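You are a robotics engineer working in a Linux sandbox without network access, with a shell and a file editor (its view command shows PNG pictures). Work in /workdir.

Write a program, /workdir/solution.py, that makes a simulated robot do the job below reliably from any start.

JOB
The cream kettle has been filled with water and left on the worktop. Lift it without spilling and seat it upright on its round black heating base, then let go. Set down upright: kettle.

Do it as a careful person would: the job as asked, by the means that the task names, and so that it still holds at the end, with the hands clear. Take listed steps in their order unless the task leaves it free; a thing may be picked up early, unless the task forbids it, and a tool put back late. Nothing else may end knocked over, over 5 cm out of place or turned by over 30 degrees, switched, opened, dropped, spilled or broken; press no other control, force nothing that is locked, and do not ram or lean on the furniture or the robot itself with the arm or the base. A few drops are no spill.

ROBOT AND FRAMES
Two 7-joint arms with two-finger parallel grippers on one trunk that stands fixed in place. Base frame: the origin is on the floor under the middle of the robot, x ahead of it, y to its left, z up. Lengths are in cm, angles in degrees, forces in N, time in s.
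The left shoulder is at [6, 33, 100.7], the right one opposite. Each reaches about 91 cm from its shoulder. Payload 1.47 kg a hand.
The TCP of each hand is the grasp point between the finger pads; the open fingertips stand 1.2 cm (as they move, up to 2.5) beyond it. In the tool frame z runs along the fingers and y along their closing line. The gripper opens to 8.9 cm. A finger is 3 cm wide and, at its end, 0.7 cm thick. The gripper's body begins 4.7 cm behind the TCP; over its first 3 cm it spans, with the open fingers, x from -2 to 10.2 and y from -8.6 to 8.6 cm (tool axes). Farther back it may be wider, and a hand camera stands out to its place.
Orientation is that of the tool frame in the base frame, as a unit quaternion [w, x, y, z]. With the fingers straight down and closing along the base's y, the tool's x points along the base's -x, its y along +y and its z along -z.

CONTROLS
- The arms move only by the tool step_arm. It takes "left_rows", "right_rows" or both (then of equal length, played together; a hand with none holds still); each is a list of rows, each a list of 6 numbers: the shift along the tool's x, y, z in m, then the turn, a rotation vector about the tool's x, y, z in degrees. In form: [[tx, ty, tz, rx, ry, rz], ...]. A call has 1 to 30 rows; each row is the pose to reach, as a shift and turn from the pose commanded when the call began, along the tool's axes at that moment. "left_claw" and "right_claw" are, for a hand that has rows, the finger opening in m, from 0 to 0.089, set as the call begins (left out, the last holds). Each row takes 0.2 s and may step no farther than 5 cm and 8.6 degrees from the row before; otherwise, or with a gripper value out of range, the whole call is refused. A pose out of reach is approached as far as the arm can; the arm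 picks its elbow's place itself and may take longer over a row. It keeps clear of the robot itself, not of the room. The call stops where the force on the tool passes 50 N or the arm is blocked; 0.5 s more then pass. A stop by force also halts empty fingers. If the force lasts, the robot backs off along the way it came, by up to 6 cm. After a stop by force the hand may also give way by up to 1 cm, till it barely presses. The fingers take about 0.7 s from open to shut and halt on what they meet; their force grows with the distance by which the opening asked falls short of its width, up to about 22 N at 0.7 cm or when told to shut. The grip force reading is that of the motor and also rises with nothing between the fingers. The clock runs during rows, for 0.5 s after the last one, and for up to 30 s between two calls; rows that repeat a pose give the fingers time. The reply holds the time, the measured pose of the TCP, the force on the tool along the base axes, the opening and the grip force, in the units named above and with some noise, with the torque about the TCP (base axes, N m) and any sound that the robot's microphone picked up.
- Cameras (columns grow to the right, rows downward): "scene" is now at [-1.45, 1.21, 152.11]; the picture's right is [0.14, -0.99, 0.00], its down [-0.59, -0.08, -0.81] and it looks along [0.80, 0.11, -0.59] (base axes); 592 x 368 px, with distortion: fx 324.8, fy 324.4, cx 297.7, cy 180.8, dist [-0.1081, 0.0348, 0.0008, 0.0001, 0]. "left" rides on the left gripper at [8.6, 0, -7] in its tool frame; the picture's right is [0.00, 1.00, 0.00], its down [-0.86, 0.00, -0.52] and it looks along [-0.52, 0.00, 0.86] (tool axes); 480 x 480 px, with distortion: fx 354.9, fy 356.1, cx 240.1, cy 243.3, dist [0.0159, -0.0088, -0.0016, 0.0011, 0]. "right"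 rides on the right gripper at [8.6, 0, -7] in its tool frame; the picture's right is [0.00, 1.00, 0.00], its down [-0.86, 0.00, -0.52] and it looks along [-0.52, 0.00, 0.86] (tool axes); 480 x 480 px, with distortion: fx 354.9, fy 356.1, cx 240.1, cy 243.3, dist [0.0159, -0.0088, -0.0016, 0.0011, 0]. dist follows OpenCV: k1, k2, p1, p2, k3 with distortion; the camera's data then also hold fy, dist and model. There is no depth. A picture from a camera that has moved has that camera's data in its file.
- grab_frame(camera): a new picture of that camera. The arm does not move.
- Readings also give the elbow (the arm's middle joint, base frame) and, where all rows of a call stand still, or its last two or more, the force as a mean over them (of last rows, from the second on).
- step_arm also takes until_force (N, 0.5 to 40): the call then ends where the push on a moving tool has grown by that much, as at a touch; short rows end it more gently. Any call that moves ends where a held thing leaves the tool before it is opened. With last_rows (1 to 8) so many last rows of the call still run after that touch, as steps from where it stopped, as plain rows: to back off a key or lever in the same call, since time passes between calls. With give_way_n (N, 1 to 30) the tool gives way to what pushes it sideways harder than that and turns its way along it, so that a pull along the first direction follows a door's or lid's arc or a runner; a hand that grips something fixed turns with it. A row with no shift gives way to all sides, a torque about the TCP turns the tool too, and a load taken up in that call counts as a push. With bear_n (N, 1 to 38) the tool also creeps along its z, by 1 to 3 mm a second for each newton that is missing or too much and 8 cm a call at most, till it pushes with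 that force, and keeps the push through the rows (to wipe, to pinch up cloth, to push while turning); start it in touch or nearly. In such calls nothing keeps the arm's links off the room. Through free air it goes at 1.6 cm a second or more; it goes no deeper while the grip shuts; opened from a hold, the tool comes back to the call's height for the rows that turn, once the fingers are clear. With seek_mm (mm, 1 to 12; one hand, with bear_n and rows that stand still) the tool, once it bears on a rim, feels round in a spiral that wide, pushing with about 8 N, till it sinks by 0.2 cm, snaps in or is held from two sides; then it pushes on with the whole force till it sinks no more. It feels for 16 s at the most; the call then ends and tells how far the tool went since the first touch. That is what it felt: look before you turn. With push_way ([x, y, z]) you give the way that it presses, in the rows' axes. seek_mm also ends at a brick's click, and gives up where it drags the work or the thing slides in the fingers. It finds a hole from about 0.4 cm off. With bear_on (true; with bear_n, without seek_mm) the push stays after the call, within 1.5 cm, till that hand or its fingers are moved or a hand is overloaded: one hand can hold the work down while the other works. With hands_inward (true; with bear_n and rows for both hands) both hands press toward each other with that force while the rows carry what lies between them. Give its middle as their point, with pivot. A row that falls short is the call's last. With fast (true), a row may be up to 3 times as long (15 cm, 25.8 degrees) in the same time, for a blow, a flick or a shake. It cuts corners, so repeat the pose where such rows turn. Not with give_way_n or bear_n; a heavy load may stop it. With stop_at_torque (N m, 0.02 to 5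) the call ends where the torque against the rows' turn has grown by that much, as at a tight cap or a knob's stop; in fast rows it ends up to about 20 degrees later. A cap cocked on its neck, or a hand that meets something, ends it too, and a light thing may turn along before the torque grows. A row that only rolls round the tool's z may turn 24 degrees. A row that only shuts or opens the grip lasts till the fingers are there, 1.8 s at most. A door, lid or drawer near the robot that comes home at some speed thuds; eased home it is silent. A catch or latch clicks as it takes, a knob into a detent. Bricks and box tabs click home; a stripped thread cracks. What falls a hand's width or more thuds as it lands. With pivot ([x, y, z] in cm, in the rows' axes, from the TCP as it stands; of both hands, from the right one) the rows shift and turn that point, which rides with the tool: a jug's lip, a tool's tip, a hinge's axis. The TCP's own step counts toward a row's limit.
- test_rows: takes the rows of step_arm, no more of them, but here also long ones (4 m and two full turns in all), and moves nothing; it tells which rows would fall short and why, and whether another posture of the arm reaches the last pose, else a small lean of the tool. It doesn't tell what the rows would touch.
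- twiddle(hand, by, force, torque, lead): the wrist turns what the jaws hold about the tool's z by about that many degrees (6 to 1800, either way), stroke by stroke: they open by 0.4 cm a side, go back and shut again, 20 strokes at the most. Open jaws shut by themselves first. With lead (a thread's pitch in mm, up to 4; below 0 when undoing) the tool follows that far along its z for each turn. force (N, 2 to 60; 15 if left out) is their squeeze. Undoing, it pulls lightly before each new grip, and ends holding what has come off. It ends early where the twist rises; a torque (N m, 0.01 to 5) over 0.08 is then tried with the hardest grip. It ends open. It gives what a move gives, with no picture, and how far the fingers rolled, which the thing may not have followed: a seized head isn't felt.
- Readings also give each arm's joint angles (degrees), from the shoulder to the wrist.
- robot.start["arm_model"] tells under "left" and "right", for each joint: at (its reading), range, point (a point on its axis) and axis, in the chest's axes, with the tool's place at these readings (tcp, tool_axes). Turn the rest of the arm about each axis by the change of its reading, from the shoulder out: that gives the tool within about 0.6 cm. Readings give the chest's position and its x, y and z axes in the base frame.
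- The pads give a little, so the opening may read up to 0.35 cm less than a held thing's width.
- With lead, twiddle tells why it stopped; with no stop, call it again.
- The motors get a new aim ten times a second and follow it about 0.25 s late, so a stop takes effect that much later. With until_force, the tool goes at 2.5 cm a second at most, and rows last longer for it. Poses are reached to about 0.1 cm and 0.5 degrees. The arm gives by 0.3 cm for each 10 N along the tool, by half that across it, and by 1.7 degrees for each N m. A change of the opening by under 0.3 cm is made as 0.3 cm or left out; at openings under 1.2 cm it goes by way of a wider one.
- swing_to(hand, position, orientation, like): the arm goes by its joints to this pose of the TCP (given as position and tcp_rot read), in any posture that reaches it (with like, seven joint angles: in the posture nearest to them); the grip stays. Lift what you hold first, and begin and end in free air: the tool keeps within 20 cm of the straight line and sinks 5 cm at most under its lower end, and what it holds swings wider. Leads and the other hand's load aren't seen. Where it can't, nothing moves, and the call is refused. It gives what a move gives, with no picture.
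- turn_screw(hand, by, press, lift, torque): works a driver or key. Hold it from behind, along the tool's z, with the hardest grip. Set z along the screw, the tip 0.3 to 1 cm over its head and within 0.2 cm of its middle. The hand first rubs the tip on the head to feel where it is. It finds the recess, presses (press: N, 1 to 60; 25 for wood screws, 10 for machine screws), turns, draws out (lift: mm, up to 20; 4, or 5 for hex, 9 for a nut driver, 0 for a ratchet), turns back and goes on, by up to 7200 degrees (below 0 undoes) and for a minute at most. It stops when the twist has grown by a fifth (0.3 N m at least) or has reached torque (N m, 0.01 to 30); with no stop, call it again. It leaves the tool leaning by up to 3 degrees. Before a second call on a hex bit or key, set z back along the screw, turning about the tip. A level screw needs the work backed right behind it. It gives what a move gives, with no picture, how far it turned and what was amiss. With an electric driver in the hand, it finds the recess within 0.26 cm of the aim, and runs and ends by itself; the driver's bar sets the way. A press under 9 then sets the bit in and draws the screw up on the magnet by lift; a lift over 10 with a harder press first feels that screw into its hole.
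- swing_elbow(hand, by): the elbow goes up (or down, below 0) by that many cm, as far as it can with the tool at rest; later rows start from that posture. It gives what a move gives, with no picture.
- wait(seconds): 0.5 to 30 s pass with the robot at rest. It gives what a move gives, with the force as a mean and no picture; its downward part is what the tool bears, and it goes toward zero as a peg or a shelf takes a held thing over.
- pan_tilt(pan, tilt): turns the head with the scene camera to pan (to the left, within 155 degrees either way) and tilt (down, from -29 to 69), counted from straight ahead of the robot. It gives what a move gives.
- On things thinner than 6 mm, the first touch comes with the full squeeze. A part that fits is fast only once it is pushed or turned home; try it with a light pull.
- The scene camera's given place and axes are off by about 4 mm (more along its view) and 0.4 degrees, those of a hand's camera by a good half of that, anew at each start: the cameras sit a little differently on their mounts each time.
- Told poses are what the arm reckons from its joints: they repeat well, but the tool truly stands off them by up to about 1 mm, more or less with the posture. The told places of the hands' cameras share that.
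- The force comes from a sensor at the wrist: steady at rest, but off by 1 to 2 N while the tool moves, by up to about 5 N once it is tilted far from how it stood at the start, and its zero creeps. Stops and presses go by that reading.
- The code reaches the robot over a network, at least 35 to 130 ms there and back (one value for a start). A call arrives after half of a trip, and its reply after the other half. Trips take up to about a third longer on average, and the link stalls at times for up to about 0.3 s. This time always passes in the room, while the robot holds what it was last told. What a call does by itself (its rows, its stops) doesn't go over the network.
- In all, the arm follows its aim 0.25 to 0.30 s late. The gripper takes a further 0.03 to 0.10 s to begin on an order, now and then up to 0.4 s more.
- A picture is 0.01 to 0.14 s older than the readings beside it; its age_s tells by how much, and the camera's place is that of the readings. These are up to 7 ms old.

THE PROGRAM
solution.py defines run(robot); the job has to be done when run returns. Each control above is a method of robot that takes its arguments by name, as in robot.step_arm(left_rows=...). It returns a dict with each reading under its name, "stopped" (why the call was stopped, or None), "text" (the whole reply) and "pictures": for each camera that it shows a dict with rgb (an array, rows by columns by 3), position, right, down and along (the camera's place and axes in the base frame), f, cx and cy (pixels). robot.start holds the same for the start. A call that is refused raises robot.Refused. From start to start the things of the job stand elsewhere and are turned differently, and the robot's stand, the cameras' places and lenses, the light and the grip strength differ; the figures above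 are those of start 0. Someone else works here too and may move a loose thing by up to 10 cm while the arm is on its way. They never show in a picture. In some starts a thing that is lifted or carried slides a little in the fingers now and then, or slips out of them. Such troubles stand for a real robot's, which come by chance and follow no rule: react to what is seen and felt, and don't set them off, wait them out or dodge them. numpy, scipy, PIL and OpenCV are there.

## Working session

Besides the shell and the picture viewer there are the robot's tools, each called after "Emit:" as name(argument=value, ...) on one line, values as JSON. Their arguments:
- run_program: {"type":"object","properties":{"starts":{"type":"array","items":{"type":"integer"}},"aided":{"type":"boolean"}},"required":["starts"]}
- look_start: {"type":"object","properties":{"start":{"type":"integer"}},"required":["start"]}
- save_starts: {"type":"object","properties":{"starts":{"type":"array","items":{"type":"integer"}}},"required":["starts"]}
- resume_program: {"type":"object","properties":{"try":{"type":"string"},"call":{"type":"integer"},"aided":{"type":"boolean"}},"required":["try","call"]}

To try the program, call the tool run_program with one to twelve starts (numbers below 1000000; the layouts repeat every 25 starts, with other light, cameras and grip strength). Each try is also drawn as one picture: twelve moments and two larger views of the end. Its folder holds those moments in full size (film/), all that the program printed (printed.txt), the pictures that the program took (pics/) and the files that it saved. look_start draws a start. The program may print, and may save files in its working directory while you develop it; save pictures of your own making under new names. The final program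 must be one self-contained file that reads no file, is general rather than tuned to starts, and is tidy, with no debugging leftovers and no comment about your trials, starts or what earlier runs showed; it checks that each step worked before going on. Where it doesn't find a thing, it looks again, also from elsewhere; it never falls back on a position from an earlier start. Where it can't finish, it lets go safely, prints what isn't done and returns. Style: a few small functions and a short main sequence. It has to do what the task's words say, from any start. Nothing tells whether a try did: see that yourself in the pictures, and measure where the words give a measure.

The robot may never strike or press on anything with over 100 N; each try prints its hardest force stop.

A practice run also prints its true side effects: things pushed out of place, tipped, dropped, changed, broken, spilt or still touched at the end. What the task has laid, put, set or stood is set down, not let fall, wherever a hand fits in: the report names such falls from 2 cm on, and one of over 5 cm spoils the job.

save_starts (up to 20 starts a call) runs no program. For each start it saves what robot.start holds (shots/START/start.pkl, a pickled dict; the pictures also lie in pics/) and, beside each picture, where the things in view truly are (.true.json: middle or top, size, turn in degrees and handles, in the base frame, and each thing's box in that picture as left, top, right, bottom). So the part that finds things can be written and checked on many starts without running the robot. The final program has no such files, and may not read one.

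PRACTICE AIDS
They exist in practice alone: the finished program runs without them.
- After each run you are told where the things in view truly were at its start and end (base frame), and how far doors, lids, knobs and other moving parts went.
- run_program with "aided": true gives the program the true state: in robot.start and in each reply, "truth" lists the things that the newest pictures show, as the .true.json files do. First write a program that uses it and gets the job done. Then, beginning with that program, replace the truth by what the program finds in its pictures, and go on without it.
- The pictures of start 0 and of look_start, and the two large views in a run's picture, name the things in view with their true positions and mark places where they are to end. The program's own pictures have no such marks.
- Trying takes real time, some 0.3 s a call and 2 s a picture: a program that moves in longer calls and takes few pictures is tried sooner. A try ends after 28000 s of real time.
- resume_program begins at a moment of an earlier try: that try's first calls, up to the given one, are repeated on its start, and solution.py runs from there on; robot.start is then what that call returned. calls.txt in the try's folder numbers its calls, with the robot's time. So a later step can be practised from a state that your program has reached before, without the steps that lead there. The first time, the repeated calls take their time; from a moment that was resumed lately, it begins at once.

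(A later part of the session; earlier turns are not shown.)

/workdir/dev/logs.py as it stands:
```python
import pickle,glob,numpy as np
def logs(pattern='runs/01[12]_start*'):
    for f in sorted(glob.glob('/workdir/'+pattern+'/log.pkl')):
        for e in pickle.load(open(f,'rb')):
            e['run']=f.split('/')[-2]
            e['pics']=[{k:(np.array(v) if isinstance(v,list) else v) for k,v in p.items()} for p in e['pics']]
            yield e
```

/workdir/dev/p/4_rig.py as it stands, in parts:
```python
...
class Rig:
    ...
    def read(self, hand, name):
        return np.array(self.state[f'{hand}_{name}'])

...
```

```bash
cd /workdir; cat dev/p/5_job.py dev/debug.py dev/lib.py dev/ends.py
```

```text
# The job

def rise(rig, hand):
    position, shoulder = rig.pose(hand)[0], rig.arms[hand].shoulder
    rig.shift(hand, np.array([*.2 * (shoulder - position)[:2], 130 - position[2]]), 3)


def locate(rig, base=None):
    """The standing kettle and the base as all three cameras show them; a base that is given may be out of sight."""
    pictures = rig.look('scene', 'left', 'right')
    kettle = find_kettle(pictures)
    guess = search(BASE, pictures, [WORKTOP], kettle) if base is None else base
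    on_worktop = kettle[2] == WORKTOP
    kettle, guess, support = fit(pictures, kettle, guess, [3, 3, .1, 15, .5, .5] if on_worktop else [3, 3, .6, 15, 3, 3])
    check(support[0] > .6, 'the kettle is not in sight')
    check(base is not None or support[1] > .55 and (not on_worktop or apart(kettle, guess) > 12), 'the base is not in sight')
    return kettle, guess


def survey(rig):
    """Finds kettle and base with the hands at the sides of the worktop, and from other places if that fails."""
    for x, y, z, pan in ((40, 48, 128, 8), (48, 42, 134, 0), (42, 34, 134, 16)):
        poses = {hand: (np.array([x, 10. + y * side, z]), tool_frame(-(y + 3) * side, z - 120)) for hand, side in SIDE.items()}
        astray = [hand for hand in SIDE if np.linalg.norm(rig.pose(hand)[0] - poses[hand][0]) > 1]
        for hand in astray:
            rise(rig, hand)
        for hand in astray:
            rig.swing(hand, [poses[hand]])
        rig.call('pan_tilt', pan=pan, tilt=38)
        try:
            return locate(rig)
        except Setback as setback:
            print(f'Looking again: {setback}.')
    raise Setback('the kettle and its base were not found')


def confirm(rig, kettle, base):
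    """The kettle's place as seen from close by."""
    now = locate(rig, base)[0]
    check(apart(now, kettle) < 2 and abs(wrap(now[3] - kettle[3])) < 8, 'the kettle has moved')
    return now


def is_seated(kettle, base):
    return apart(kettle, base) < SEAT_PLAY and 1 < kettle[2] - WORKTOP < 3 and np.hypot(*kettle[4:]) < 6


def set_down(rig, hand):
    """Lowers the hand till it no longer bears the kettle."""
    if rig.load(hand) > 9:
        rig.shift(hand, -9 * UP, .3, until_force=float(rig.load(hand) - 4))
    for _ in range(6):
        if rig.load(hand) < 3:
            break
        rig.shift(hand, -.05 * rig.load(hand) * UP)


def let_go(rig, hand):
    set_down(rig, hand)
    rig.grip(hand, 6)
    rig.shift(hand, -9 * rig.pose(hand)[1][:, 2])


def turn_handle(rig, kettle, base):
    """Turns the standing kettle by the top bar of its handle."""
    hand, angle = plan_turn(rig, kettle, base)
    route = turn_route(kettle, angle, rig.arms[hand].shoulder)
    rig.swing(hand, route, WORKTOP + 20)
    check(rig.move(hand, route[1:2], **{f'{hand}_claw': .06}), 'the hand was stopped over the kettle')
    shift = confirm(rig, kettle, base)[:3] - kettle[:3]
    route = [(position + shift, frame) for position, frame in route]
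    rig.force_zero[hand] = rig.read(hand, 'contact_force')[2]
    try:
        check(rig.move(hand, route[1:3], 1, until_force=5), 'the fingers touched something over the handle')
        check(1.8 < rig.grip(hand, 0) < 3.5, 'the fingers missed the handle')
        check(rig.move(hand, route[3:-2], 1.5), 'the kettle could not be turned')
    finally:
        let_go(rig, hand)


def hook(rig, hand, kettle):
    """Feels for the handle with the palm and shuts the fingers behind it."""
    head = kettle[3] + 180
    check(rig.move(hand, [hook_pose(kettle, head, back) for back in (9, 2)], 1, until_force=3), 'the fingers touched something')
    check(not rig.move(hand, [hook_pose(kettle, head, -1.5)], .2, until_force=3), 'the handle was not felt')
    rig.shift(hand, -.2 * heading(head))
    check(.7 < rig.grip(hand, 0) < 1.6, 'the fingers did not shut behind the handle')


def holds_kettle(rig, hand):
    return rig.load(hand) > .6 * KETTLE_WEIGHT and .7 < rig.read(hand, 'finger_gap') < 1.6


def watch_base(rig, hand, base):
    """The hanging kettle and the base, as the free hand sees them from close by."""
    watcher, (position, frame) = OTHER[hand], rig.pose(hand)
    head = bearing([0, 0], frame[:, 2])
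    kettle = np.array([*position + HOOK_RADIUS * heading(head) - HOOK_HEIGHT * UP, head + 180, 0, 0])
    for swerve, height in ((25, 118), (10, 124), (35, 124)):
        side = bearing(base, rig.arms[watcher].shoulder) - swerve * SIDE[watcher]
        pose = np.array([*base[:2], height]) + 38 * heading(side), tool_frame(side + 180, height - 113)
        if rig.margin(watcher, [pose]) > 0:
            check(rig.move(watcher, [pose], 4), 'the free hand was stopped')
        pictures = rig.look(watcher, 'scene')
        *places, support = fit(pictures, kettle, search(BASE, pictures, [WORKTOP], kettle), [1, 1, .4, 5, 2, 2])
        if min(support) > .55:
            return places
    raise Setback('the kettle and its base were not seen together')


def shortfall(rig, hand, by):
    """What the arm's reach takes away from a shift of the hand."""
    position, frame = rig.pose(hand)
    outward = heading(bearing(rig.arms[hand].shoulder, position))
    for short in np.arange(0, 3, .15):
        if rig.margin(hand, [(position + by - short * outward, frame)]) > .25:
            return short * outward
    raise Setback('the base is out of reach')


def carry(rig, hand, route, base):
    """Brings the kettle just over the base, or else back to where it stood."""
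    for leg, pose in enumerate(route[:-1]):
        try:
            check(rig.move(hand, [pose], 2 if leg else .7), 'the carrying hand was stopped')
            check(holds_kettle(rig, hand), 'the kettle does not hang fast')
            if leg == len(route) - 2:
                kettle, base = watch_base(rig, hand, base)
                way = base[:3] + 3.5 * UP - kettle[:3]
                check(rig.shift(hand, way - shortfall(rig, hand, way), 1), 'the hand was stopped over the base')
        except Setback:
            if rig.load(hand) > .5 * KETTLE_WEIGHT:
                rig.move(hand, route[leg::-1])
            raise


def seat(rig, hand):
    """Sets the kettle down, and moves it over till it stands in the middle of the base."""
    for _ in range(3):
        set_down(rig, hand)
        kettle, base = locate(rig)
        if is_seated(kettle, base):
            return
        way, lift = (base - kettle)[:3] * [1, 1, 0], 1.5 * UP
        if np.linalg.norm(shortfall(rig, hand, way + lift)) > .3:
            rig.grip(hand, 5)
            rig.shift(hand, -3.4 * rig.pose(hand)[1][:, 2], 1)
            check(1.5 < rig.grip(hand, 0) < 3, 'the fingertips missed the handle')
            lift = .7 * UP
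        rig.shift(hand, lift, .5)
        rig.shift(hand, way - shortfall(rig, hand, way), .5)


def fetch(rig, hand, slant, kettle, base):
    """Takes the kettle by its handle to the base and leaves it there."""
    shoulder = rig.arms[hand].shoulder
    rig.swing(hand, hook_route(kettle) + carry_route(kettle, base, shoulder, slant), laden=True)
    kettle = confirm(rig, kettle, base)
    check(rig.move(hand, hook_route(kettle)[1:2], **{f'{hand}_claw': .06}), 'the hand was stopped behind the kettle')
    check(rig.move(hand, hook_route(kettle)[2:3], 1, until_force=5), 'the hand touched something behind the kettle')
    kettle = confirm(rig, kettle, base)
    rig.force_zero[hand] = rig.read(hand, 'contact_force')[2]
    try:
        hook(rig, hand, kettle)
        kettle[:2] = (rig.pose(hand)[0] - HOOK_RADIUS * heading(kettle[3]))[:2]
        carry(rig, hand, carry_route(kettle, base, shoulder, slant), base)
        seat(rig, hand)
    finally:
        let_go(rig, hand)
    rise(rig, hand)


def run(robot):
    rig, trouble = Rig(robot), 'it was not reached'
    for _ in range(8):
        try:
            kettle, base = survey(rig)
            if not is_seated(kettle, base):
                worth, hand, slant = plan_carry(rig, kettle, base)
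                if worth < .4:
                    turn_handle(rig, kettle, base)
                    continue
                fetch(rig, hand, slant, kettle, base)
                check(is_seated(*locate(rig)), 'the kettle is not in the middle of its base')
            print('Done: the kettle stands on its base.')
            return
        except Setback as setback:
            trouble = setback
            print(f'Setback: {trouble}.')
    print(f'Not done: the kettle is not seated on its base ({trouble}).')


import pickle,sys
def true_places(truth):
    d={x['name']:x for x in truth}; out={}
    if 'kettle' in d:
        from scipy.optimize import least_squares
        k=d['kettle']; l=d.get('kettle lid'); c=np.array(k['centre'])
        p=np.array([*(c-2.8*heading(k['yaw'])-9.8*UP),k['yaw'],0,0.])
        if l and k['tilt']>0:
            def f(v):
                q=np.array([*v[:3],k['yaw'],*v[3:]]); R=attitude(q)
                return np.r_[v[:3]+R@[2.8,0,9.8]-c,v[:3]+R@[0,0,19.9]-l['centre']]
            v=least_squares(f,[*p[:3],0,0]).x; p=np.array([*v[:3],k['yaw'],*v[3:]])
        elif l: p[:2]=(p[:2]+l['centre'][:2])/2
        out['kettle']=p
    if 'kettle base' in d:
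        b=d['kettle base']; out['base']=np.array([*b['centre'][:2],b['centre'][2]-1.1,0,0,0.]); out['btilt']=b['tilt']
    return out
LOG=[]; T={}; OUT=open('trace.txt','w')
def say(*a): print(*a,file=OUT,flush=True)
def r1(v): return np.round(np.array(v,float),1).tolist()
def callers(): 
    f=sys._getframe(2); n=[]
    while f and f.f_code.co_name!='run':
        if not f.f_code.co_name.startswith(('_','<')): n.append(f.f_code.co_name)
        f=f.f_back
    return '/'.join(n[::-1])
_call=Rig.call
def _c(self,control,**a):
    try: r=_call(self,control,**a)
    except Setback as e: say('REFUSED',e); raise
    if control=='grab_frame' and 'truth' in r: T.update(true_places(r['truth']))
    if control in('step_arm','swing_to'):
        h=a.get('hand') or ('left' if 'left_rows' in a else 'right'); p,R=self.pose(h)
        fk=self.arms[h].forward(self.read(h,'joint angles')[None])[0][0]-p
        say(f"{r['time']} {callers()} {h} p={r1(p)} hd={bearing([0,0],R[:,2]):.0f} F={r[h+'_contact_force']} load={self.load(h):.1f} gap={r[h+'_finger_gap']} q={np.round(r[h+'_joint angles']).astype(int).tolist()} fk={np.linalg.norm(fk):.2f}",(r['stopped'] or '')[:70])
    return r
Rig.call=_c
_fit=fit
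def fit(pictures,kettle,base,spread):
    k,b,s=_fit(pictures,kettle,base,spread); tag=callers()
    say('   SEE',tag,'k',r1(k),'b',r1(b[:3]),'sup',np.round(s,2).tolist(),'off',np.round((k-b)[:3],2).tolist())
    if T: say('   TRUE k',r1(T['kettle']),'b',r1(T['base'][:3]),'off',np.round((T['kettle']-T['base'])[:3],2).tolist())
    LOG.append(dict(tag=tag,cams=['scene' if p['rgb'].shape[1]>500 else 'hand' for p in pictures],pics=[{k:v for k,v in p.items() if k!='brightness'} for p in pictures],truth=dict(T),guess=(kettle.copy(),base.copy(),spread),found=(k.copy(),b.copy(),s)))
    return k,b,s
_plan_carry=plan_carry
def plan_carry(*a):
    r=_plan_carry(*a)
    if sys._getframe(1).f_code.co_name=='run' or 'plan_turn' not in callers(): say('   PLAN',r)
    return r
_plan_turn=plan_turn
def plan_turn(*a):
    r=_plan_turn(*a); say('   TURN',r); return r
_check=check
def check(c,m):
    if not c: say('   FAILED',m)
    _check(c,m)
_run=run
def run(robot):
    try: _run(robot)
    finally: pickle.dump(LOG,open('log.pkl','wb'))
import sys,os,time; os.environ['OMP_NUM_THREADS']='1'; os.environ['OPENBLAS_NUM_THREADS']='1'
sys.path.insert(0,'/workdir/dev')
from logs import *
for f in ('p/1_geo','p/2_see','p/3_plan','draw'): exec(open(f'/workdir/dev/{f}.py').read())
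np.set_printoptions(precision=2,suppress=True,linewidth=200)
import sys; sys.path.insert(0,'/workdir/dev')
from lib import *
ims=[]
for d in sys.argv[1:]:
    L=list(logs('runs/'+d)); e=[x for x in L if 'survey' not in x['tag']] or L; e=e[-1]; k,b,s=e['found']
    P=[develop(p) for p in e['pics']]; p=min(P[1:],key=lambda p:abs(abs(wrap(bearing(k,p['position'])-k[3]))-80)+apart(k,p['position']))
    im=draw(p,k,b,400) if os.environ.get('DOTS') else None
    if im is None:
        c=project(p,k[:3]+10*UP)[::-1]; w=17*p['f']/np.linalg.norm(p['position']-k[:3]-10*UP); z=200/w
        im=cv2.warpAffine((255*(p['rgb']/255.)**.6).astype(np.uint8),np.array([[z,0,200-c[0]*z],[0,z,200-c[1]*z]]),(400,400),flags=cv2.INTER_CUBIC)
    cv2.putText(im,d,(5,20),0,.6,(0,255,0),2); ims.append(im)
sheet(ims,min(4,len(ims)))
```

```bash
cd /workdir; cat runs/018_start54/trace.txt | cut -c1-260; cat runs/018_start54/printed.txt
```

```text
1.6 survey/rise/shift/move left p=[30.1, 18.6, 130.0] hd=0 F=[0.2, 0.2, -0.2] load=0.2 gap=8.88 q=[46, -20, -9, 77, -4, 122, -145] fk=0.03 
3.2 survey/rise/shift/move right p=[29.1, -20.8, 130.0] hd=0 F=[-0.1, 0.3, 0.3] load=-0.3 gap=8.88 q=[67, -25, -21, 80, -11, 124, -138] fk=0.05 
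5.6 survey/swing left p=[40.0, 58.0, 128.0] hd=-51 F=[-0.8, 0.5, 0.9] load=-0.9 gap=8.88 q=[31, -22, -86, 97, 59, 102, -97] fk=0.06 
8.2 survey/swing right p=[40.0, -38.0, 128.0] hd=51 F=[0.1, 0.5, 0.2] load=-0.2 gap=8.88 q=[-20, -38, -22, 130, 69, 88, -94] fk=0.06 
   SEE survey/locate k [65.7, 15.3, 91.0, 199.6, -0.1, -0.1] b [87.4, -16.7, 90.9] sup [0.89, 0.92] off [-21.72, 31.97, 0.07]
   PLAN (np.float64(0.4249008783664028), 'right', np.int64(20))
18.3 fetch/swing right p=[46.2, 8.4, 126.9] hd=20 F=[0.3, 0.3, 0.3] load=-0.3 gap=8.88 q=[20, -17, 30, 119, -117, 33, 127] fk=0.07 
19.3 fetch/swing right p=[46.3, 8.3, 127.0] hd=20 F=[0.3, 0.4, 0.3] load=-0.3 gap=8.88 q=[20, -17, 30, 119, -117, 33, 127] fk=0.10 
20.4 fetch/swing right p=[46.3, 8.3, 127.0] hd=20 F=[0.5, 0.1, 0.4] load=-0.4 gap=8.88 q=[20, -17, 30, 119, -117, 33, 127] fk=0.03 
21.9 survey/rise/shift/move right p=[38.2, 0.1, 130.0] hd=20 F=[0.2, 0.3, 0.2] load=-0.2 gap=8.88 q=[22, -42, 22, 134, -104, 20, 118] fk=0.03 
24.6 survey/swing right p=[40.0, -38.0, 128.0] hd=51 F=[0.1, 0.3, 0.3] load=-0.3 gap=8.88 q=[45, -33, -70, 106, -128, -70, 90] fk=0.05 
   SEE survey/locate k [65.7, 15.3, 91.0, 199.7, -0.1, -0.1] b [87.4, -16.7, 90.9] sup [0.9, 0.92] off [-21.71, 31.97, 0.06]
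   PLAN (np.float64(0.44950424393594957), 'right', np.int64(7))
31.9 fetch/swing right p=[46.2, 8.3, 127.0] hd=20 F=[0.4, 0.3, 0.1] load=-0.1 gap=8.88 q=[19, -17, 30, 119, -117, 33, 128] fk=0.08 
33.5 fetch/swing right p=[46.2, 8.3, 127.0] hd=19 F=[0.4, 0.3, 0.4] load=-0.4 gap=8.88 q=[49, -14, 5, 120, -119, 40, 123] fk=0.03 
34.5 fetch/swing right p=[46.2, 8.3, 127.0] hd=19 F=[0.4, 0.4, 0.3] load=-0.3 gap=8.88 q=[46, -14, 8, 120, -118, 39, 124] fk=0.03 
36.2 survey/rise/shift/move right p=[38.2, 0.1, 130.0] hd=20 F=[0.3, 0.5, 0.5] load=-0.5 gap=8.88 q=[46, -38, 8, 135, -107, 34, 112] fk=0.09 
39.0 survey/swing right p=[40.0, -38.0, 128.0] hd=51 F=[0.1, 0.6, -0.2] load=0.2 gap=8.88 q=[47, -36, -69, 106, -131, -68, 92] fk=0.03 
   SEE survey/locate k [65.7, 15.3, 91.0, 199.6, -0.1, -0.1] b [87.4, -16.7, 90.9] sup [0.89, 0.92] off [-21.72, 31.96, 0.07]
   PLAN (np.float64(0.4270538783494223), 'right', np.int64(7))
45.8 fetch/swing right p=[46.3, 8.4, 127.0] hd=20 F=[0.5, 0.3, 0.3] load=-0.3 gap=8.88 q=[50, -14, 4, 120, -119, 40, 123] fk=0.13 
46.8 fetch/swing right p=[46.3, 8.4, 127.0] hd=20 F=[0.8, 0.2, 0.3] load=-0.3 gap=8.88 q=[46, -14, 7, 120, -119, 39, 124] fk=0.07 
47.8 fetch/swing right p=[46.3, 8.3, 127.0] hd=20 F=[0.7, 0.4, 0.3] load=-0.3 gap=8.88 q=[46, -14, 7, 120, -119, 39, 124] fk=0.10 
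49.3 survey/rise/shift/move right p=[38.2, 0.1, 129.9] hd=20 F=[0.5, 0.0, 0.2] load=-0.2 gap=8.88 q=[45, -38, 8, 135, -108, 34, 113] fk=0.04 
52.1 survey/swing right p=[40.0, -38.0, 128.0] hd=51 F=[0.4, 0.2, 0.1] load=-0.1 gap=8.88 q=[48, -37, -68, 105, -133, -67, 94] fk=0.06 
   SEE survey/locate k [65.7, 15.3, 91.0, 199.7, -0.1, -0.1] b [87.4, -16.7, 90.9] sup [0.89, 0.9] off [-21.72, 31.98, 0.06]
   PLAN (np.float64(0.38380568677482485), 'right', np.int64(12))
   TURN ('left', np.int64(-75))
66.3 turn_handle/swing left p=[46.8, 14.9, 127.4] hd=-17 F=[-0.1, 0.1, 0.1] load=-0.1 gap=8.88 q=[31, -22, -3, 98, -7, 74, 52] fk=0.09 
68.4 turn_handle/move left p=[52.6, 13.1, 116.3] hd=-16 F=[0.0, 0.1, 0.3] load=-0.3 gap=6.0 q=[32, -16, -6, 113, -8, 54, 52] fk=0.08 
   SEE turn_handle/confirm/locate k [65.9, 15.3, 91.0, 199.7, -0.1, -0.1] b [87.7, -16.8, 90.9] sup [0.85, 0.93] off [-21.81, 32.02, 0.08]
74.1 turn_handle/move left p=[56.7, 11.9, 109.4] hd=-17 F=[0.0, 0.1, 0.4] load=-0.1 gap=6.0 q=[31, -8, -7, 117, -7, 42, 51] fk=0.05 
76.7 turn_handle/grip left p=[56.7, 11.8, 109.3] hd=-17 F=[0.8, -0.1, -2.2] load=2.5 gap=2.56 q=[32, -8, -7, 117, -7, 42, 51] fk=0.04 
83.3 turn_handle/move left p=[59.7, 22.8, 109.5] hd=-17 F=[-2.9, -0.2, 2.0] load=-1.7 gap=2.48 q=[36, -9, -25, 116, -1, 43, -43] fk=0.08 
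84.5 turn_handle/move left p=[60.4, 23.4, 109.5] hd=-17 F=[1.6, -1.2, 0.1] load=0.2 gap=2.52 q=[36, -8, -26, 116, 0, 42, -50] fk=0.07 
87.2 turn_handle/let_go/grip left p=[60.4, 23.4, 109.4] hd=-16 F=[-0.1, -0.2, 0.1] load=0.2 gap=6.0 q=[36, -8, -26, 116, -1, 41, -50] fk=0.08 
88.8 turn_handle/let_go/shift/move left p=[56.0, 24.7, 117.1] hd=-16 F=[0.2, 0.1, 0.0] load=0.3 gap=6.0 q=[38, -18, -25, 112, -7, 54, -45] fk=0.06 
90.6 survey/rise/shift/move left p=[46.0, 26.3, 130.0] hd=-16 F=[0.1, 0.0, -0.1] load=0.4 gap=6.0 q=[36, -29, -17, 98, -10, 79, -42] fk=0.03 
93.4 survey/swing left p=[40.0, 58.0, 128.0] hd=-51 F=[-0.8, 0.5, 1.0] load=-0.7 gap=6.0 q=[-11, 4, -64, 95, 79, 124, -104] fk=0.04 
   SEE survey/locate k [65.3, 15.0, 91.0, 120.8, -0.0, -0.1] b [67.9, 14.9, 91.1] sup [0.93, 0.33] off [-2.6, 0.13, -0.09]
   FAILED the base is not in sight
97.8 survey/rise/shift/move left p=[33.2, 53.0, 130.0] hd=-51 F=[-0.6, 0.5, 0.9] load=-0.6 gap=6.0 q=[-12, -22, -53, 107, 63, 112, -97] fk=0.06 
99.0 survey/rise/shift/move right p=[33.2, -37.0, 130.0] hd=51 F=[0.2, 0.4, 0.3] load=-0.3 gap=8.88 q=[31, -42, -54, 110, -134, -71, 99] fk=0.12 
100.3 survey/swing left p=[48.0, 52.0, 134.0] hd=-45 F=[-0.3, 0.5, 0.8] load=-0.5 gap=6.0 q=[-6, -8, -46, 92, 71, 97, -89] fk=0.05 
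102.0 survey/swing right p=[48.0, -32.0, 134.0] hd=45 F=[0.2, 0.4, 0.4] load=-0.4 gap=8.88 q=[34, -7, -62, 87, -112, -76, 100] fk=0.07 
   SEE survey/locate k [65.5, 15.0, 91.0, 121.0, -0.0, -0.1] b [87.4, -16.8, 91.0] sup [0.93, 0.93] off [-21.89, 31.78, 0.01]
   PLAN (np.float64(0.9285980174202667), 'left', np.int64(-20))
107.5 fetch/swing left p=[54.9, 32.6, 127.0] hd=-59 F=[-0.8, 0.8, 0.9] load=-0.6 gap=6.0 q=[39, -23, -56, 120, 82, 71, -109] fk=0.03 
   SEE fetch/confirm/locate k [65.5, 15.0, 91.0, 120.9, -0.0, -0.2] b [87.3, -16.8, 91.0] sup [0.93, 0.93] off [-21.87, 31.79, 0.02]
111.2 fetch/move left p=[55.9, 31.0, 114.0] hd=-59 F=[-0.8, 0.8, 0.6] load=-0.3 gap=6.0 q=[46, -10, -70, 130, 92, 82, -128] fk=0.06 
115.1 fetch/move left p=[56.4, 30.1, 105.9] hd=-59 F=[-1.0, 0.5, 1.3] load=-1.0 gap=6.0 q=[42, 16, -72, 133, 106, 104, -136] fk=0.04 
   SEE fetch/confirm/locate k [65.4, 15.0, 91.0, 121.0, 0.1, -0.0] b [87.4, -16.7, 90.9] sup [0.93, 0.93] off [-21.98, 31.73, 0.07]
120.7 fetch/hook/move left p=[60.0, 24.1, 106.1] hd=-60 F=[-0.6, 0.7, 0.8] load=0.5 gap=6.0 q=[47, 18, -67, 130, 114, 98, -135] fk=0.07 
123.6 fetch/hook/move left p=[60.8, 22.5, 106.0] hd=-59 F=[-0.7, 0.7, 1.2] load=0.1 gap=6.0 q=[48, 18, -66, 130, 117, 96, -134] fk=0.04 stopped in row 12 (left hand): the force on the tool changed by as muc
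124.4 fetch/hook/shift/move left p=[60.8, 22.8, 106.0] hd=-59 F=[-0.9, 0.6, 0.8] load=0.5 gap=6.0 q=[48, 18, -66, 130, 116, 96, -135] fk=0.07 
127.1 fetch/hook/grip left p=[60.8, 22.8, 105.9] hd=-59 F=[0.8, 0.4, -2.1] load=3.4 gap=1.32 q=[49, 18, -66, 130, 116, 95, -135] fk=0.07 
129.9 fetch/carry/move left p=[60.8, 22.8, 110.1] hd=-59 F=[-0.6, 0.6, -12.9] load=14.2 gap=1.27 q=[52, 10, -68, 128, 112, 89, -131] fk=0.08 
132.2 fetch/carry/move left p=[64.1, 16.8, 110.0] hd=-58 F=[-0.4, 0.4, -13.1] load=14.4 gap=1.27 q=[56, 15, -64, 124, 121, 83, -131] fk=0.07 
134.4 fetch/carry/move left p=[67.4, 10.9, 111.1] hd=-56 F=[-0.8, 0.6, -12.8] load=14.1 gap=1.27 q=[59, 20, -60, 117, 130, 76, -129] fk=0.09 
136.0 fetch/carry/move left p=[70.6, 4.7, 113.0] hd=-54 F=[-0.7, 0.4, -12.5] load=13.8 gap=1.27 q=[61, 27, -56, 106, 137, 68, -125] fk=0.08 
137.5 fetch/carry/move left p=[74.1, -1.0, 113.9] hd=-53 F=[-1.0, 0.8, -12.8] load=14.1 gap=1.27 q=[58, 36, -52, 93, 142, 60, -121] fk=0.10 
139.8 fetch/carry/move left p=[77.2, -7.4, 114.2] hd=-51 F=[-0.4, 0.6, -12.8] load=14.1 gap=1.27 q=[57, 46, -50, 76, 147, 50, -117] fk=0.09 
142.3 fetch/carry/watch_base/move right p=[56.8, -39.2, 118.1] hd=36 F=[0.0, 0.6, 0.5] load=-0.5 gap=8.88 q=[14, 18, -58, 113, -76, -86, 59] fk=0.05 
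   SEE fetch/carry/watch_base k [82.5, -14.2, 99.0, 128.4, 0.1, 0.3] b [87.5, -16.6, 91.0] sup [0.84, 0.92] off [-4.93, 2.44, 8.07]
145.8 fetch/carry/shift/move left p=[82.2, -9.9, 109.6] hd=-51 F=[-0.5, 0.9, -12.9] load=14.2 gap=1.27 q=[46, 62, -47, 54, 152, 46, -113] fk=0.06 
148.9 fetch/seat/set_down/shift/move left p=[82.1, -9.9, 107.5] hd=-51 F=[0.1, 1.3, -3.5] load=4.8 gap=1.27 q=[46, 62, -45, 56, 155, 47, -118] fk=0.04 stopped in row 13 (left hand): the force on the tool changed by as muc
149.7 fetch/seat/set_down/shift/move left p=[82.1, -9.9, 107.5] hd=-51 F=[-0.4, 2.5, -1.1] load=2.4 gap=1.27 q=[46, 62, -45, 56, 155, 47, -118] fk=0.07 
   SEE fetch/seat/locate k [87.5, -17.0, 92.5, 128.9, -0.3, 0.1] b [87.5, -16.8, 91.0] sup [0.94, 0.86] off [-0.03, -0.26, 1.55]
154.8 fetch/let_go/grip left p=[82.2, -9.9, 106.8] hd=-51 F=[-0.8, 0.7, 0.8] load=0.5 gap=5.96 q=[46, 62, -45, 56, 154, 47, -118] fk=0.09 
156.6 fetch/let_go/shift/move left p=[76.6, -2.9, 105.6] hd=-51 F=[-0.5, 0.8, 0.9] load=0.4 gap=5.96 q=[53, 46, -46, 89, 152, 62, -128] fk=0.06 
159.2 fetch/rise/shift/move left p=[62.4, 4.2, 130.0] hd=-51 F=[-0.8, 0.4, 0.6] load=0.7 gap=5.96 q=[75, -7, -51, 105, 117, 31, -123] fk=0.02 
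   SEE locate k [87.4, -17.1, 92.5, 128.8, -0.3, -0.0] b [87.4, -16.8, 91.0] sup [0.93, 0.92] off [-0.01, -0.26, 1.53]
Setback: the right arm did not take a fit posture.
Setback: the right arm did not take a fit posture.
Setback: the right arm did not take a fit posture.
Looking again: the base is not in sight.
Done: the kettle stands on its base.
```

```bash
cd /workdir; cat runs/018_start61/trace.txt | cut -c1-260; cat runs/018_start61/printed.txt; ls runs/018_start61 runs/018_start61/film
```

```text
1.4 survey/rise/shift/move left p=[31.1, 15.8, 130.0] hd=-0 F=[0.1, -0.3, -0.1] load=0.1 gap=8.88 q=[48, -16, -9, 74, -3, 121, -142] fk=0.05 
2.9 survey/rise/shift/move right p=[28.8, -21.1, 130.0] hd=135 F=[-0.1, 0.2, 0.1] load=-0.1 gap=8.88 q=[71, -26, -22, 80, -12, 124, -136] fk=0.03 
6.1 survey/swing left p=[40.1, 58.0, 128.0] hd=-51 F=[0.1, -0.2, -0.3] load=0.3 gap=8.88 q=[32, -18, -90, 96, 62, 106, -98] fk=0.06 
8.7 survey/swing right p=[40.0, -38.0, 128.0] hd=51 F=[0.0, 0.3, -0.8] load=0.8 gap=8.88 q=[-16, -39, -24, 130, 67, 85, -93] fk=0.04 
   SEE survey/locate k [60.5, 17.2, 91.0, 312.4, 0.1, -0.1] b [98.4, -0.1, 91.0] sup [0.87, 0.97] off [-37.97, 17.35, 0.01]
   PLAN (-inf, 'right', np.int64(20))
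   TURN ('left', np.int64(-45))
26.0 turn_handle/swing left p=[60.5, 12.0, 127.4] hd=-16 F=[0.1, 0.1, -0.1] load=0.1 gap=8.88 q=[84, 20, -84, 69, 25, 78, -44] fk=0.08 
28.7 turn_handle/move left p=[63.3, 10.9, 116.3] hd=-16 F=[-0.1, 0.2, 0.1] load=-0.1 gap=6.0 q=[92, 21, -84, 90, 27, 58, -46] fk=0.06 
   SEE turn_handle/confirm/locate k [60.2, 17.0, 91.4, 312.7, 0.3, -0.1] b [98.3, -0.2, 91.0] sup [0.88, 0.92] off [-38.04, 17.2, 0.32]
35.0 turn_handle/move left p=[66.8, 9.7, 109.7] hd=-16 F=[0.0, 0.0, -0.1] load=0.2 gap=6.0 q=[79, 27, -72, 91, 33, 52, -50] fk=0.11 
36.9 turn_handle/grip left p=[66.9, 9.9, 109.7] hd=-17 F=[2.1, 2.3, 0.0] load=0.1 gap=2.56 q=[78, 27, -71, 91, 34, 52, -50] fk=0.06 
41.5 turn_handle/move left p=[59.8, 7.0, 109.7] hd=-16 F=[-0.3, -1.1, -0.2] load=0.3 gap=2.64 q=[109, 13, -88, 106, 12, 44, -75] fk=0.04 
43.9 turn_handle/let_go/grip left p=[59.8, 7.1, 109.7] hd=-15 F=[0.0, 0.0, -0.1] load=0.2 gap=6.04 q=[109, 13, -88, 106, 12, 44, -75] fk=0.04 
45.7 turn_handle/let_go/shift/move left p=[55.4, 8.2, 117.5] hd=-16 F=[0.1, 0.1, -0.1] load=0.2 gap=6.04 q=[133, 20, -116, 102, 18, 57, -80] fk=0.06 
47.7 survey/rise/shift/move left p=[45.4, 13.2, 130.0] hd=-16 F=[-0.1, 0.1, 0.1] load=0.0 gap=6.04 q=[144, 31, -141, 92, 25, 82, -86] fk=0.05 
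50.8 survey/swing left p=[40.1, 57.9, 128.0] hd=-51 F=[0.1, -0.1, -0.3] load=0.4 gap=6.04 q=[79, -2, -150, 95, 75, 120, -103] fk=0.03 
   SEE survey/locate k [58.4, 17.0, 91.0, 282.9, -0.1, -0.2] b [98.4, -0.2, 91.0] sup [0.88, 0.98] off [-40.02, 17.18, 0.02]
   PLAN (np.float64(0.6825533003756074), 'right', np.int64(12))
57.9 fetch/swing right p=[63.0, -3.2, 127.0] hd=103 F=[0.3, 1.0, -0.7] load=0.7 gap=8.88 q=[22, 35, -30, 66, 111, 109, -95] fk=0.03 
   SEE fetch/confirm/locate k [58.4, 16.9, 91.0, 282.4, -0.0, -0.2] b [98.3, -0.2, 91.0] sup [0.93, 0.97] off [-39.95, 17.11, -0.02]
62.5 fetch/move right p=[62.4, -1.1, 114.0] hd=103 F=[0.1, 0.4, -0.5] load=0.5 gap=6.0 q=[26, 38, -30, 80, 108, 110, -112] fk=0.06 
66.4 fetch/move right p=[62.2, -0.3, 106.0] hd=102 F=[-0.1, 0.5, -0.7] load=0.7 gap=6.0 q=[26, 43, -28, 84, 107, 110, -121] fk=0.05 
   SEE fetch/confirm/locate k [58.4, 16.8, 91.0, 282.2, -0.2, -0.2] b [98.4, -0.2, 91.0] sup [0.88, 0.97] off [-39.99, 17.06, -0.02]
71.7 fetch/hook/move right p=[60.6, 6.5, 105.9] hd=102 F=[0.3, 0.5, -0.8] load=0.1 gap=6.0 q=[33, 42, -27, 85, 110, 102, -121] fk=0.07 
74.7 fetch/hook/move right p=[60.3, 8.1, 106.0] hd=102 F=[0.1, 0.4, -0.4] load=-0.3 gap=6.0 q=[34, 42, -26, 85, 110, 101, -121] fk=0.05 stopped in row 12 (right hand): the force on the tool changed by as mu
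75.5 fetch/hook/shift/move right p=[60.4, 7.9, 106.0] hd=102 F=[0.0, 0.6, -0.4] load=-0.3 gap=6.0 q=[34, 42, -26, 85, 110, 101, -122] fk=0.09 
77.5 fetch/hook/grip right p=[60.3, 8.0, 105.9] hd=102 F=[-0.5, 2.4, -0.4] load=-0.3 gap=1.32 q=[34, 42, -26, 84, 110, 101, -121] fk=0.11 
79.5 fetch/carry/move right p=[60.4, 7.8, 109.9] hd=102 F=[0.1, 0.3, -14.5] load=13.8 gap=1.32 q=[33, 39, -25, 84, 110, 100, -118] fk=0.04 
81.8 fetch/carry/move right p=[65.0, 4.1, 110.3] hd=88 F=[0.2, 0.5, -14.8] load=14.1 gap=1.32 q=[33, 34, -26, 90, 114, 90, -120] fk=0.11 
84.2 fetch/carry/move right p=[69.7, 0.6, 111.0] hd=74 F=[0.2, 0.6, -14.4] load=13.7 gap=1.28 q=[35, 31, -29, 93, 121, 79, -122] fk=0.02 
85.7 fetch/carry/move right p=[74.5, -2.1, 112.9] hd=60 F=[-0.1, 1.2, -14.5] load=13.8 gap=1.28 q=[36, 30, -29, 91, 128, 65, -124] fk=0.05 
87.9 fetch/carry/move right p=[79.8, -4.9, 114.1] hd=45 F=[0.0, 0.6, -15.2] load=14.5 gap=1.28 q=[38, 34, -32, 84, 139, 50, -126] fk=0.10 
89.3 fetch/carry/move right p=[85.2, -6.8, 114.2] hd=32 F=[0.2, 0.8, -14.2] load=13.5 gap=1.28 q=[37, 43, -33, 69, 150, 34, -130] fk=0.08 
93.2 fetch/carry/watch_base/move left p=[71.4, 26.8, 118.0] hd=-45 F=[0.1, -0.3, -0.2] load=0.3 gap=6.04 q=[113, -16, -112, 105, 90, 41, -116] fk=0.09 
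   SEE fetch/carry/watch_base k [92.7, -1.8, 99.2, 212.1, -0.4, -0.4] b [98.1, -0.3, 91.0] sup [0.84, 0.92] off [-5.41, -1.59, 8.21]
96.5 fetch/carry/shift/move right p=[90.9, -5.2, 107.2] hd=32 F=[-1.5, -0.4, -9.6] load=8.9 gap=1.28 q=[28, 65, -32, 41, 154, 29, -126] fk=0.08 stopped in row 8 (right hand): the arm was blocked; the commanded pose
   FAILED the hand was stopped over the base
102.6 fetch/carry/move right p=[60.3, 8.0, 110.0] hd=102 F=[-0.5, 0.2, -14.0] load=13.3 gap=1.24 q=[32, 38, -24, 83, 108, 99, -117] fk=0.07 
106.9 fetch/let_go/set_down/shift/move right p=[60.2, 8.1, 105.7] hd=102 F=[-0.1, 0.4, -8.6] load=7.9 gap=1.28 q=[31, 42, -22, 85, 109, 100, -123] fk=0.08 stopped in row 18 (right hand): the force on the tool changed by as mu
107.7 fetch/let_go/set_down/shift/move right p=[60.2, 8.1, 105.7] hd=102 F=[-0.5, -0.2, -0.6] load=-0.1 gap=1.28 q=[31, 42, -22, 84, 109, 100, -122] fk=0.01 
111.0 fetch/let_go/grip right p=[60.2, 8.1, 105.0] hd=102 F=[0.1, 0.6, -0.5] load=-0.2 gap=6.0 q=[31, 42, -22, 84, 108, 100, -123] fk=0.07 
112.6 fetch/let_go/shift/move right p=[62.1, -0.6, 103.8] hd=102 F=[0.4, 1.1, -0.4] load=-0.3 gap=6.0 q=[22, 44, -23, 84, 104, 108, -124] fk=0.06 
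114.4 survey/rise/shift/move left p=[58.3, 28.0, 129.9] hd=-45 F=[0.1, -0.4, -0.6] load=0.7 gap=6.04 q=[106, 30, -138, 118, 106, 81, -94] fk=0.05 
117.1 survey/rise/shift/move right p=[50.9, -7.0, 130.0] hd=102 F=[0.1, 0.8, -1.0] load=0.3 gap=6.0 q=[26, 6, -27, 98, 95, 105, -102] fk=0.08 
118.8 survey/swing left p=[39.9, 58.2, 128.0] hd=-51 F=[0.0, 0.0, -0.2] load=0.3 gap=6.04 q=[67, -3, -137, 95, 75, 119, -103] fk=0.06 
120.7 survey/swing right p=[40.0, -38.0, 128.0] hd=51 F=[-0.5, 0.2, -1.3] load=0.6 gap=6.0 q=[-15, -39, -25, 130, 67, 85, -93] fk=0.04 
   SEE survey/locate k [58.3, 17.1, 91.0, 283.0, -0.1, -0.2] b [97.5, -0.5, 91.0] sup [0.87, 0.97] off [-39.15, 17.55, 0.02]
   PLAN (np.float64(0.7368787703116292), 'right', np.int64(12))
127.7 fetch/swing right p=[62.9, -3.1, 127.0] hd=103 F=[0.1, 1.0, -0.9] load=0.2 gap=6.0 q=[22, 35, -29, 66, 110, 109, -96] fk=0.03 
   SEE fetch/confirm/locate k [58.3, 17.0, 91.0, 282.4, -0.0, -0.2] b [97.4, -0.5, 91.0] sup [0.92, 0.97] off [-39.07, 17.47, -0.01]
132.5 fetch/move right p=[62.3, -1.0, 114.0] hd=103 F=[0.0, 0.2, -0.8] load=0.1 gap=6.0 q=[26, 38, -29, 80, 107, 109, -112] fk=0.04 
136.4 fetch/move right p=[62.0, -0.2, 106.0] hd=102 F=[-0.1, 1.0, -0.6] load=-0.1 gap=6.0 q=[27, 43, -29, 84, 107, 110, -121] fk=0.06 
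   SEE fetch/confirm/locate k [58.3, 16.9, 91.0, 282.2, -0.2, -0.2] b [97.4, -0.5, 91.0] sup [0.88, 0.97] off [-39.06, 17.46, -0.01]
141.8 fetch/hook/move right p=[60.6, 6.6, 106.0] hd=102 F=[-0.2, 0.2, -0.7] load=0.1 gap=6.0 q=[32, 42, -25, 85, 109, 102, -122] fk=0.06 
144.7 fetch/hook/move right p=[60.3, 8.2, 105.9] hd=102 F=[0.0, 0.9, -1.0] load=0.4 gap=6.0 q=[33, 42, -24, 85, 110, 100, -122] fk=0.03 stopped in row 12 (right hand): the force on the tool changed by as mu
145.6 fetch/hook/shift/move right p=[60.4, 8.0, 106.0] hd=102 F=[-0.2, 0.5, -0.6] load=0.0 gap=6.0 q=[33, 42, -24, 85, 110, 100, -122] fk=0.10 
147.6 fetch/hook/grip right p=[60.3, 8.0, 105.7] hd=102 F=[-1.2, 1.9, -1.8] load=1.2 gap=1.24 q=[33, 42, -24, 85, 110, 100, -122] fk=0.05 
150.4 fetch/carry/move right p=[60.3, 8.0, 110.2] hd=102 F=[0.0, 0.9, -14.6] load=14.0 gap=1.24 q=[33, 38, -24, 84, 108, 99, -118] fk=0.09 
151.9 fetch/carry/move right p=[64.9, 4.0, 110.0] hd=88 F=[-0.2, 0.9, -14.5] load=13.9 gap=1.28 q=[32, 34, -25, 90, 113, 90, -120] fk=0.03 
153.4 fetch/carry/move right p=[69.6, 0.7, 110.9] hd=74 F=[-0.1, 0.4, -15.0] load=14.4 gap=1.28 q=[34, 31, -28, 93, 121, 79, -123] fk=0.11 
155.0 fetch/carry/move right p=[74.4, -2.4, 112.9] hd=60 F=[0.4, 0.6, -14.9] load=14.3 gap=1.28 q=[35, 30, -29, 92, 128, 65, -124] fk=0.10 
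156.6 fetch/carry/move right p=[79.5, -4.6, 114.0] hd=46 F=[-0.1, 0.3, -15.1] load=14.5 gap=1.28 q=[36, 33, -29, 84, 138, 50, -128] fk=0.10 
158.2 fetch/carry/move right p=[84.9, -6.8, 114.1] hd=31 F=[-0.3, 0.3, -15.4] load=14.8 gap=1.28 q=[37, 42, -32, 70, 152, 34, -132] fk=0.12 
162.0 fetch/carry/watch_base/move left p=[70.6, 26.6, 118.2] hd=-45 F=[0.1, -0.2, -0.2] load=0.3 gap=6.04 q=[60, 21, -80, 108, 113, 72, -109] fk=0.14 
   SEE fetch/carry/watch_base k [92.5, -2.0, 99.2, 211.6, -0.7, -0.6] b [97.1, -0.4, 91.0] sup [0.85, 0.9] off [-4.64, -1.56, 8.26]
164.6 fetch/carry/shift/move right p=[89.7, -5.3, 108.3] hd=31 F=[0.2, 0.9, -15.0] load=14.4 gap=1.28 q=[31, 60, -32, 49, 154, 30, -128] fk=0.18 
167.8 fetch/seat/set_down/shift/move right p=[89.6, -5.2, 107.2] hd=32 F=[0.8, 0.1, -5.8] load=5.2 gap=1.28 q=[31, 60, -31, 51, 158, 33, -132] fk=0.04 stopped in row 13 (right hand): the force on the tool changed by as mu
168.7 fetch/seat/set_down/shift/move right p=[89.7, -5.2, 107.2] hd=32 F=[-0.3, -1.4, -3.6] load=3.0 gap=1.28 q=[31, 60, -31, 51, 157, 33, -132] fk=0.07 
169.5 fetch/seat/set_down/shift/move right p=[89.6, -5.2, 107.2] hd=32 F=[0.2, -0.8, 1.2] load=-1.8 gap=1.28 q=[31, 60, -31, 51, 158, 34, -133] fk=0.08 
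   SEE fetch/seat/locate k [97.4, -0.1, 92.5, 211.8, 0.4, -1.0] b [97.2, -0.4, 91.0] sup [0.83, 0.79] off [0.18, 0.32, 1.52]
174.8 fetch/let_go/grip right p=[89.7, -5.2, 106.9] hd=32 F=[-0.5, 0.4, -1.2] load=0.6 gap=6.0 q=[31, 60, -31, 51, 156, 33, -132] fk=0.06 
176.5 fetch/let_go/shift/move right p=[82.1, -9.9, 105.5] hd=32 F=[0.5, 0.5, -1.7] load=1.1 gap=6.0 q=[37, 39, -31, 89, 158, 49, -144] fk=0.10 
179.3 fetch/rise/shift/move right p=[66.9, -14.6, 130.0] hd=32 F=[-0.5, 0.4, -0.8] load=0.2 gap=6.0 q=[46, -5, -30, 103, 134, 21, -137] fk=0.07 
   SEE locate k [97.2, -0.3, 92.5, 211.3, 0.1, -0.2] b [97.1, -0.5, 91.0] sup [0.94, 0.9] off [0.07, 0.25, 1.51]
Setback: the hand was stopped over the base.
Done: the kettle stands on its base.
runs/018_start61:
calls.txt
film
film.png
log.pkl
pics
printed.txt
solution.py
trace.txt

runs/018_start61/film:
00_0s.png
01_26s.png
02_41s.png
03_58s.png
04_66s.png
05_84s.png
06_93s.png
07_117s.png
08_136s.png
09_153s.png
10_170s.png
11_180s.png
```

```bash
cd /workdir; cat > dev/brief.py <<'E'
import sys,re,glob,os
for d in sorted(sum([glob.glob('runs/'+a+'*') for a in sys.argv[1:]],[]),key=lambda d:(d[:8],int(d.split('start')[1]))):
    if not os.path.exists(d+'/trace.txt'): continue
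    L=open(d+'/trace.txt').read().splitlines(); n=int(d.split('start')[1]); out=[]; gaps=[]; t=0
    for l in L:
        if m:=re.match(r'\s+SEE (\S+) k \[([^\]]*)\] b \[([^\]]*)\] sup (\[.*?\]) off (.*)',l):
            k=[float(x) for x in m[2].split(',')]; b=[float(x) for x in m[3].split(',')]
            if m[1].startswith('survey'): out.append(f'S k({k[0]:.0f},{k[1]:.0f},{k[3]:.0f}) b({b[0]:.0f},{b[1]:.0f}){m[4]}')
            elif 'seat' in m[1] or m[1]=='locate': out.append(f'{m[1].split("/")[-2] if "/" in m[1] else "END"}{m[5]} t{(k[4]**2+k[5]**2)**.5:.0f}')
        elif m:=re.match(r'\s+PLAN \((?:np.float64\()?([-\w.]+)\)?, .(\w+).*?(-?\d+)\)\)',l): out.append(f'P{float(m[1]):.2f}{m[2][0]}{m[3]}')
        elif m:=re.match(r'\s+TURN \(.(\w+)., \S*?\((-?[\d.]+)\)',l): out.append(f'T{m[1][0]}{m[2]}')
        elif 'FAILED' in l or 'REFUSED' in l: out.append('!!'+l.strip()[:90])
        elif m:=re.match(r'([\d.]+) (\S+) .*gap=([\d.]+)',l):
            t=m[1]
            if m[2].startswith('fetch/carry') and 'watch' not in m[2]: gaps.append(float(m[3]))
            if 'stopped' in l and 'changed by' not in l: out.append('!!STOP '+m[2]+l[l.index('stopped'):][:60])
    print(d[5:],f'L{n%25} {t}s gap {min(gaps or [0])}-{max(gaps or [0])} |',' '.join(out))
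E
python3 dev/brief.py 016 017 018
```

```text
016_start0 L0 125.8s gap 1.25-1.27 | S k(64,36,243) b(99,1)[0.88, 1.0] Tl-120 S k(63,35,118) b(99,1)[0.86, 1.0] seat[1.09, -0.43, 2.13] t1 S k(99,0,145) b(99,1)[0.97, 0.92]
016_start1 L1 105.8s gap 1.27-1.27 | S k(62,32,293) b(96,-6)[0.87, 1.0] Tl-30 S k(60,31,278) b(96,-6)[0.93, 1.0] seat[0.42, -0.33, 1.92] t2 END[0.22, -0.34, 1.76] t4
016_start2 L2 117.3s gap 1.23-1.23 | S k(65,29,78) b(98,-0)[0.79, 1.0] Tl45 S k(64,29,114) b(98,-0)[0.8, 1.0] seat[0.38, 0.27, 2.18] t1 END[0.12, 0.22, 2.24] t5
016_start10 L10 112.5s gap 1.24-1.28 | S k(62,22,185) b(98,5)[0.91, 0.98] Tl-75 S k(62,22,106) b(98,5)[0.88, 0.97] seat[0.22, -0.06, 1.76] t0 END[0.28, 0.05, 1.69] t0
017_start36 L11 154.2s gap 1.28-1.64 | S k(60,17,313) b(98,-0)[0.88, 0.98] P-infr20 Tl-45 S k(58,17,284) b(98,-0)[0.87, 0.97] P0.68r12 !!FAILED the kettle does not hang fast S k(58,16,284) b(98,-0)[0.87, 0.97] P0.71r12 seat[-0.09, 0.1, 1.65] t1 END[-0.24, 0.01, 1.56] t0
017_start37 L12 65.5s gap 1.33-1.33 | S k(60,27,244) b(98,0)[0.89, 1.0] P0.70r12 seat[0.12, 0.21, 1.59] t1 END[-0.08, 0.17, 1.61] t0
017_start38 L13 109.5s gap 1.27-1.27 | S k(62,24,87) b(86,-8)[0.88, 0.92] P-infr20 Tl30 S k(60,24,109) b(86,-8)[0.89, 0.93] P0.99l-12 seat[0.12, -0.16, 1.76] t1 END[0.01, -0.05, 1.69] t0
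017_start39 L14 108.6s gap 1.28-1.28 | S k(57,27,58) b(98,5)[0.91, 1.0] P-infl-7 Tl60 S k(56,27,112) b(98,5)[0.86, 1.0] P0.83l-12 seat[0.02, -0.12, 1.41] t0 END[0.02, -0.17, 1.48] t0
017_start40 L15 110.1s gap 1.28-1.28 | S k(60,38,215) b(99,5)[0.88, 1.0] P-15.02l-7 Tl-90 !!REFUSED swing_to was refused: it found no way there; nothing moved S k(60,37,122) b(98,5)[0.84, 0.98] P0.77l-12 seat[-0.02, -0.07, 1.7] t1 END[-0.07, 0.01, 1.71] t0
017_start41 L16 72.9s gap 1.32-1.32 | S k(59,28,240) b(98,-0)[0.91, 1.0] P0.50r12 seat[0.12, 0.16, 1.93] t1 END[0.03, 0.26, 2.05] t5
017_start42 L17 162.3s gap 1.27-1.65 | S k(59,3,13) b(88,-13)[0.91, 0.93] P-infr20 Tl90 S k(58,2,89) b(88,-13)[0.88, 0.93] P0.99l-12 !!FAILED the kettle does not hang fast S k(57,3,81) b(88,-13)[0.89, 0.93] P0.98l-12 seat[0.13, -0.03, 1.72] t1 END[0.09, 0.1, 1.64] t0
017_start43 L18 101.6s gap 1.33-1.33 | S k(57,16,295) b(98,-6)[0.89, 1.0] P-infr20 Tl-30 S k(55,16,282) b(98,-6)[0.87, 1.0] P0.81r12 seat[0.24, 0.03, 1.63] t0 END[0.23, -0.01, 1.66] t0
017_start44 L19 66.2s gap 1.28-1.28 | S k(64,12,269) b(98,-5)[0.87, 0.97] P0.78r12 seat[-0.12, 0.22, 1.65] t1 END[-0.26, 0.12, 1.55] t0
018_start50 L0 70.6s gap 1.28-1.31 | S k(64,36,243) b(99,1)[0.9, 1.0] P0.62r12 seat[-0.16, -0.22, 2.39] t1 END[-0.32, -0.27, 2.33] t0
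018_start53 L3 100.5s gap 1.28-1.28 | S k(56,22,38) b(98,4)[0.94, 1.0] P-infl-7 Tl75 S k(55,21,104) b(98,4)[0.85, 1.0] P0.80l-12 seat[0.16, -0.16, 1.71] t1 END[-0.02, -0.18, 1.66] t0
018_start54 L4 159.2s gap 1.27-1.27 | S k(66,15,200) b(87,-17)[0.89, 0.92] P0.42r20 S k(66,15,200) b(87,-17)[0.9, 0.92] P0.45r7 S k(66,15,200) b(87,-17)[0.89, 0.92] P0.43r7 S k(66,15,200) b(87,-17)[0.89, 0.9] P0.38r12 Tl-75 S k(65,15,121) b(68,15)[0.93, 0.33] !!FAILED the base is not in sight S k(66,15,121) b(87,-17)[0.93, 0.93] P0.93l-20 seat[-0.03, -0.26, 1.55] t0 END[-0.01, -0.26, 1.53] t0
018_start55 L5 103.4s gap 1.28-1.32 | S k(58,12,322) b(98,-5)[0.85, 1.0] P-infr20 Tl-60 S k(56,12,278) b(98,-5)[0.88, 1.0] P0.81r12 seat[0.2, 0.01, 1.46] t0 END[0.16, 0.03, 1.53] t0
018_start56 L6 119.9s gap 1.32-1.32 | S k(59,8,18) b(90,-17)[0.8, 0.93] P-infr20 Tr-120 S k(57,10,274) b(90,-17)[0.89, 0.95] P0.74r20 seat[0.15, 0.11, 1.55] t1 END[0.14, 0.05, 1.55] t1
018_start57 L7 68.5s gap 1.27-1.27 | S k(66,-11,260) b(93,-21)[0.81, 0.93] P0.98r12 seat[0.2, -0.11, 1.63] t1 END[0.25, -0.19, 1.62] t0
018_start58 L8 62.3s gap 1.33-1.33 | S k(60,19,274) b(81,-7)[0.91, 0.93] P0.97r20 seat[0.22, 0.21, 1.61] t1 END[0.18, 0.16, 1.65] t1
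018_start59 L9 108.1s gap 1.29-1.29 | S k(64,40,217) b(98,5)[0.91, 1.0] P-3.81l-7 Tl-90 S k(64,40,124) b(98,5)[0.88, 1.0] P0.79l-12 seat[0.36, -0.25, 1.64] t1 END[0.22, -0.2, 1.55] t0
018_start61 L11 179.3s gap 1.24-1.32 | S k(60,17,312) b(98,-0)[0.87, 0.97] P-infr20 Tl-45 S k(58,17,283) b(98,-0)[0.88, 0.98] P0.68r12 !!STOP fetch/carry/shift/movestopped in row 8 (right hand): the arm was blocked; the comm !!FAILED the hand was stopped over the base S k(58,17,283) b(98,-0)[0.87, 0.97] P0.74r12 seat[0.18, 0.32, 1.52] t1 END[0.07, 0.25, 1.51] t0
018_start63 L13 106.7s gap 1.33-1.5 | S k(61,24,87) b(86,-8)[0.88, 0.95] P-infr20 Tl30 S k(61,24,110) b(86,-8)[0.89, 0.95] P0.99l-20 seat[0.56, 0.06, 1.85] t2 END[0.4, -0.09, 1.63] t0
018_start67 L17 108.5s gap 1.28-1.28 | S k(59,3,13) b(88,-13)[0.9, 0.93] P-infr20 Tl90 S k(58,2,90) b(88,-13)[0.91, 0.93] P0.99l-12 seat[0.02, -0.2, 1.65] t1 END[-0.1, -0.19, 1.54] t0
018_start69 L19 68.9s gap 1.29-1.29 | S k(63,12,269) b(98,-5)[0.84, 0.95] P0.83r12 seat[0.12, 0.04, 1.57] t1 END[0.04, 0.06, 1.63] t1
```

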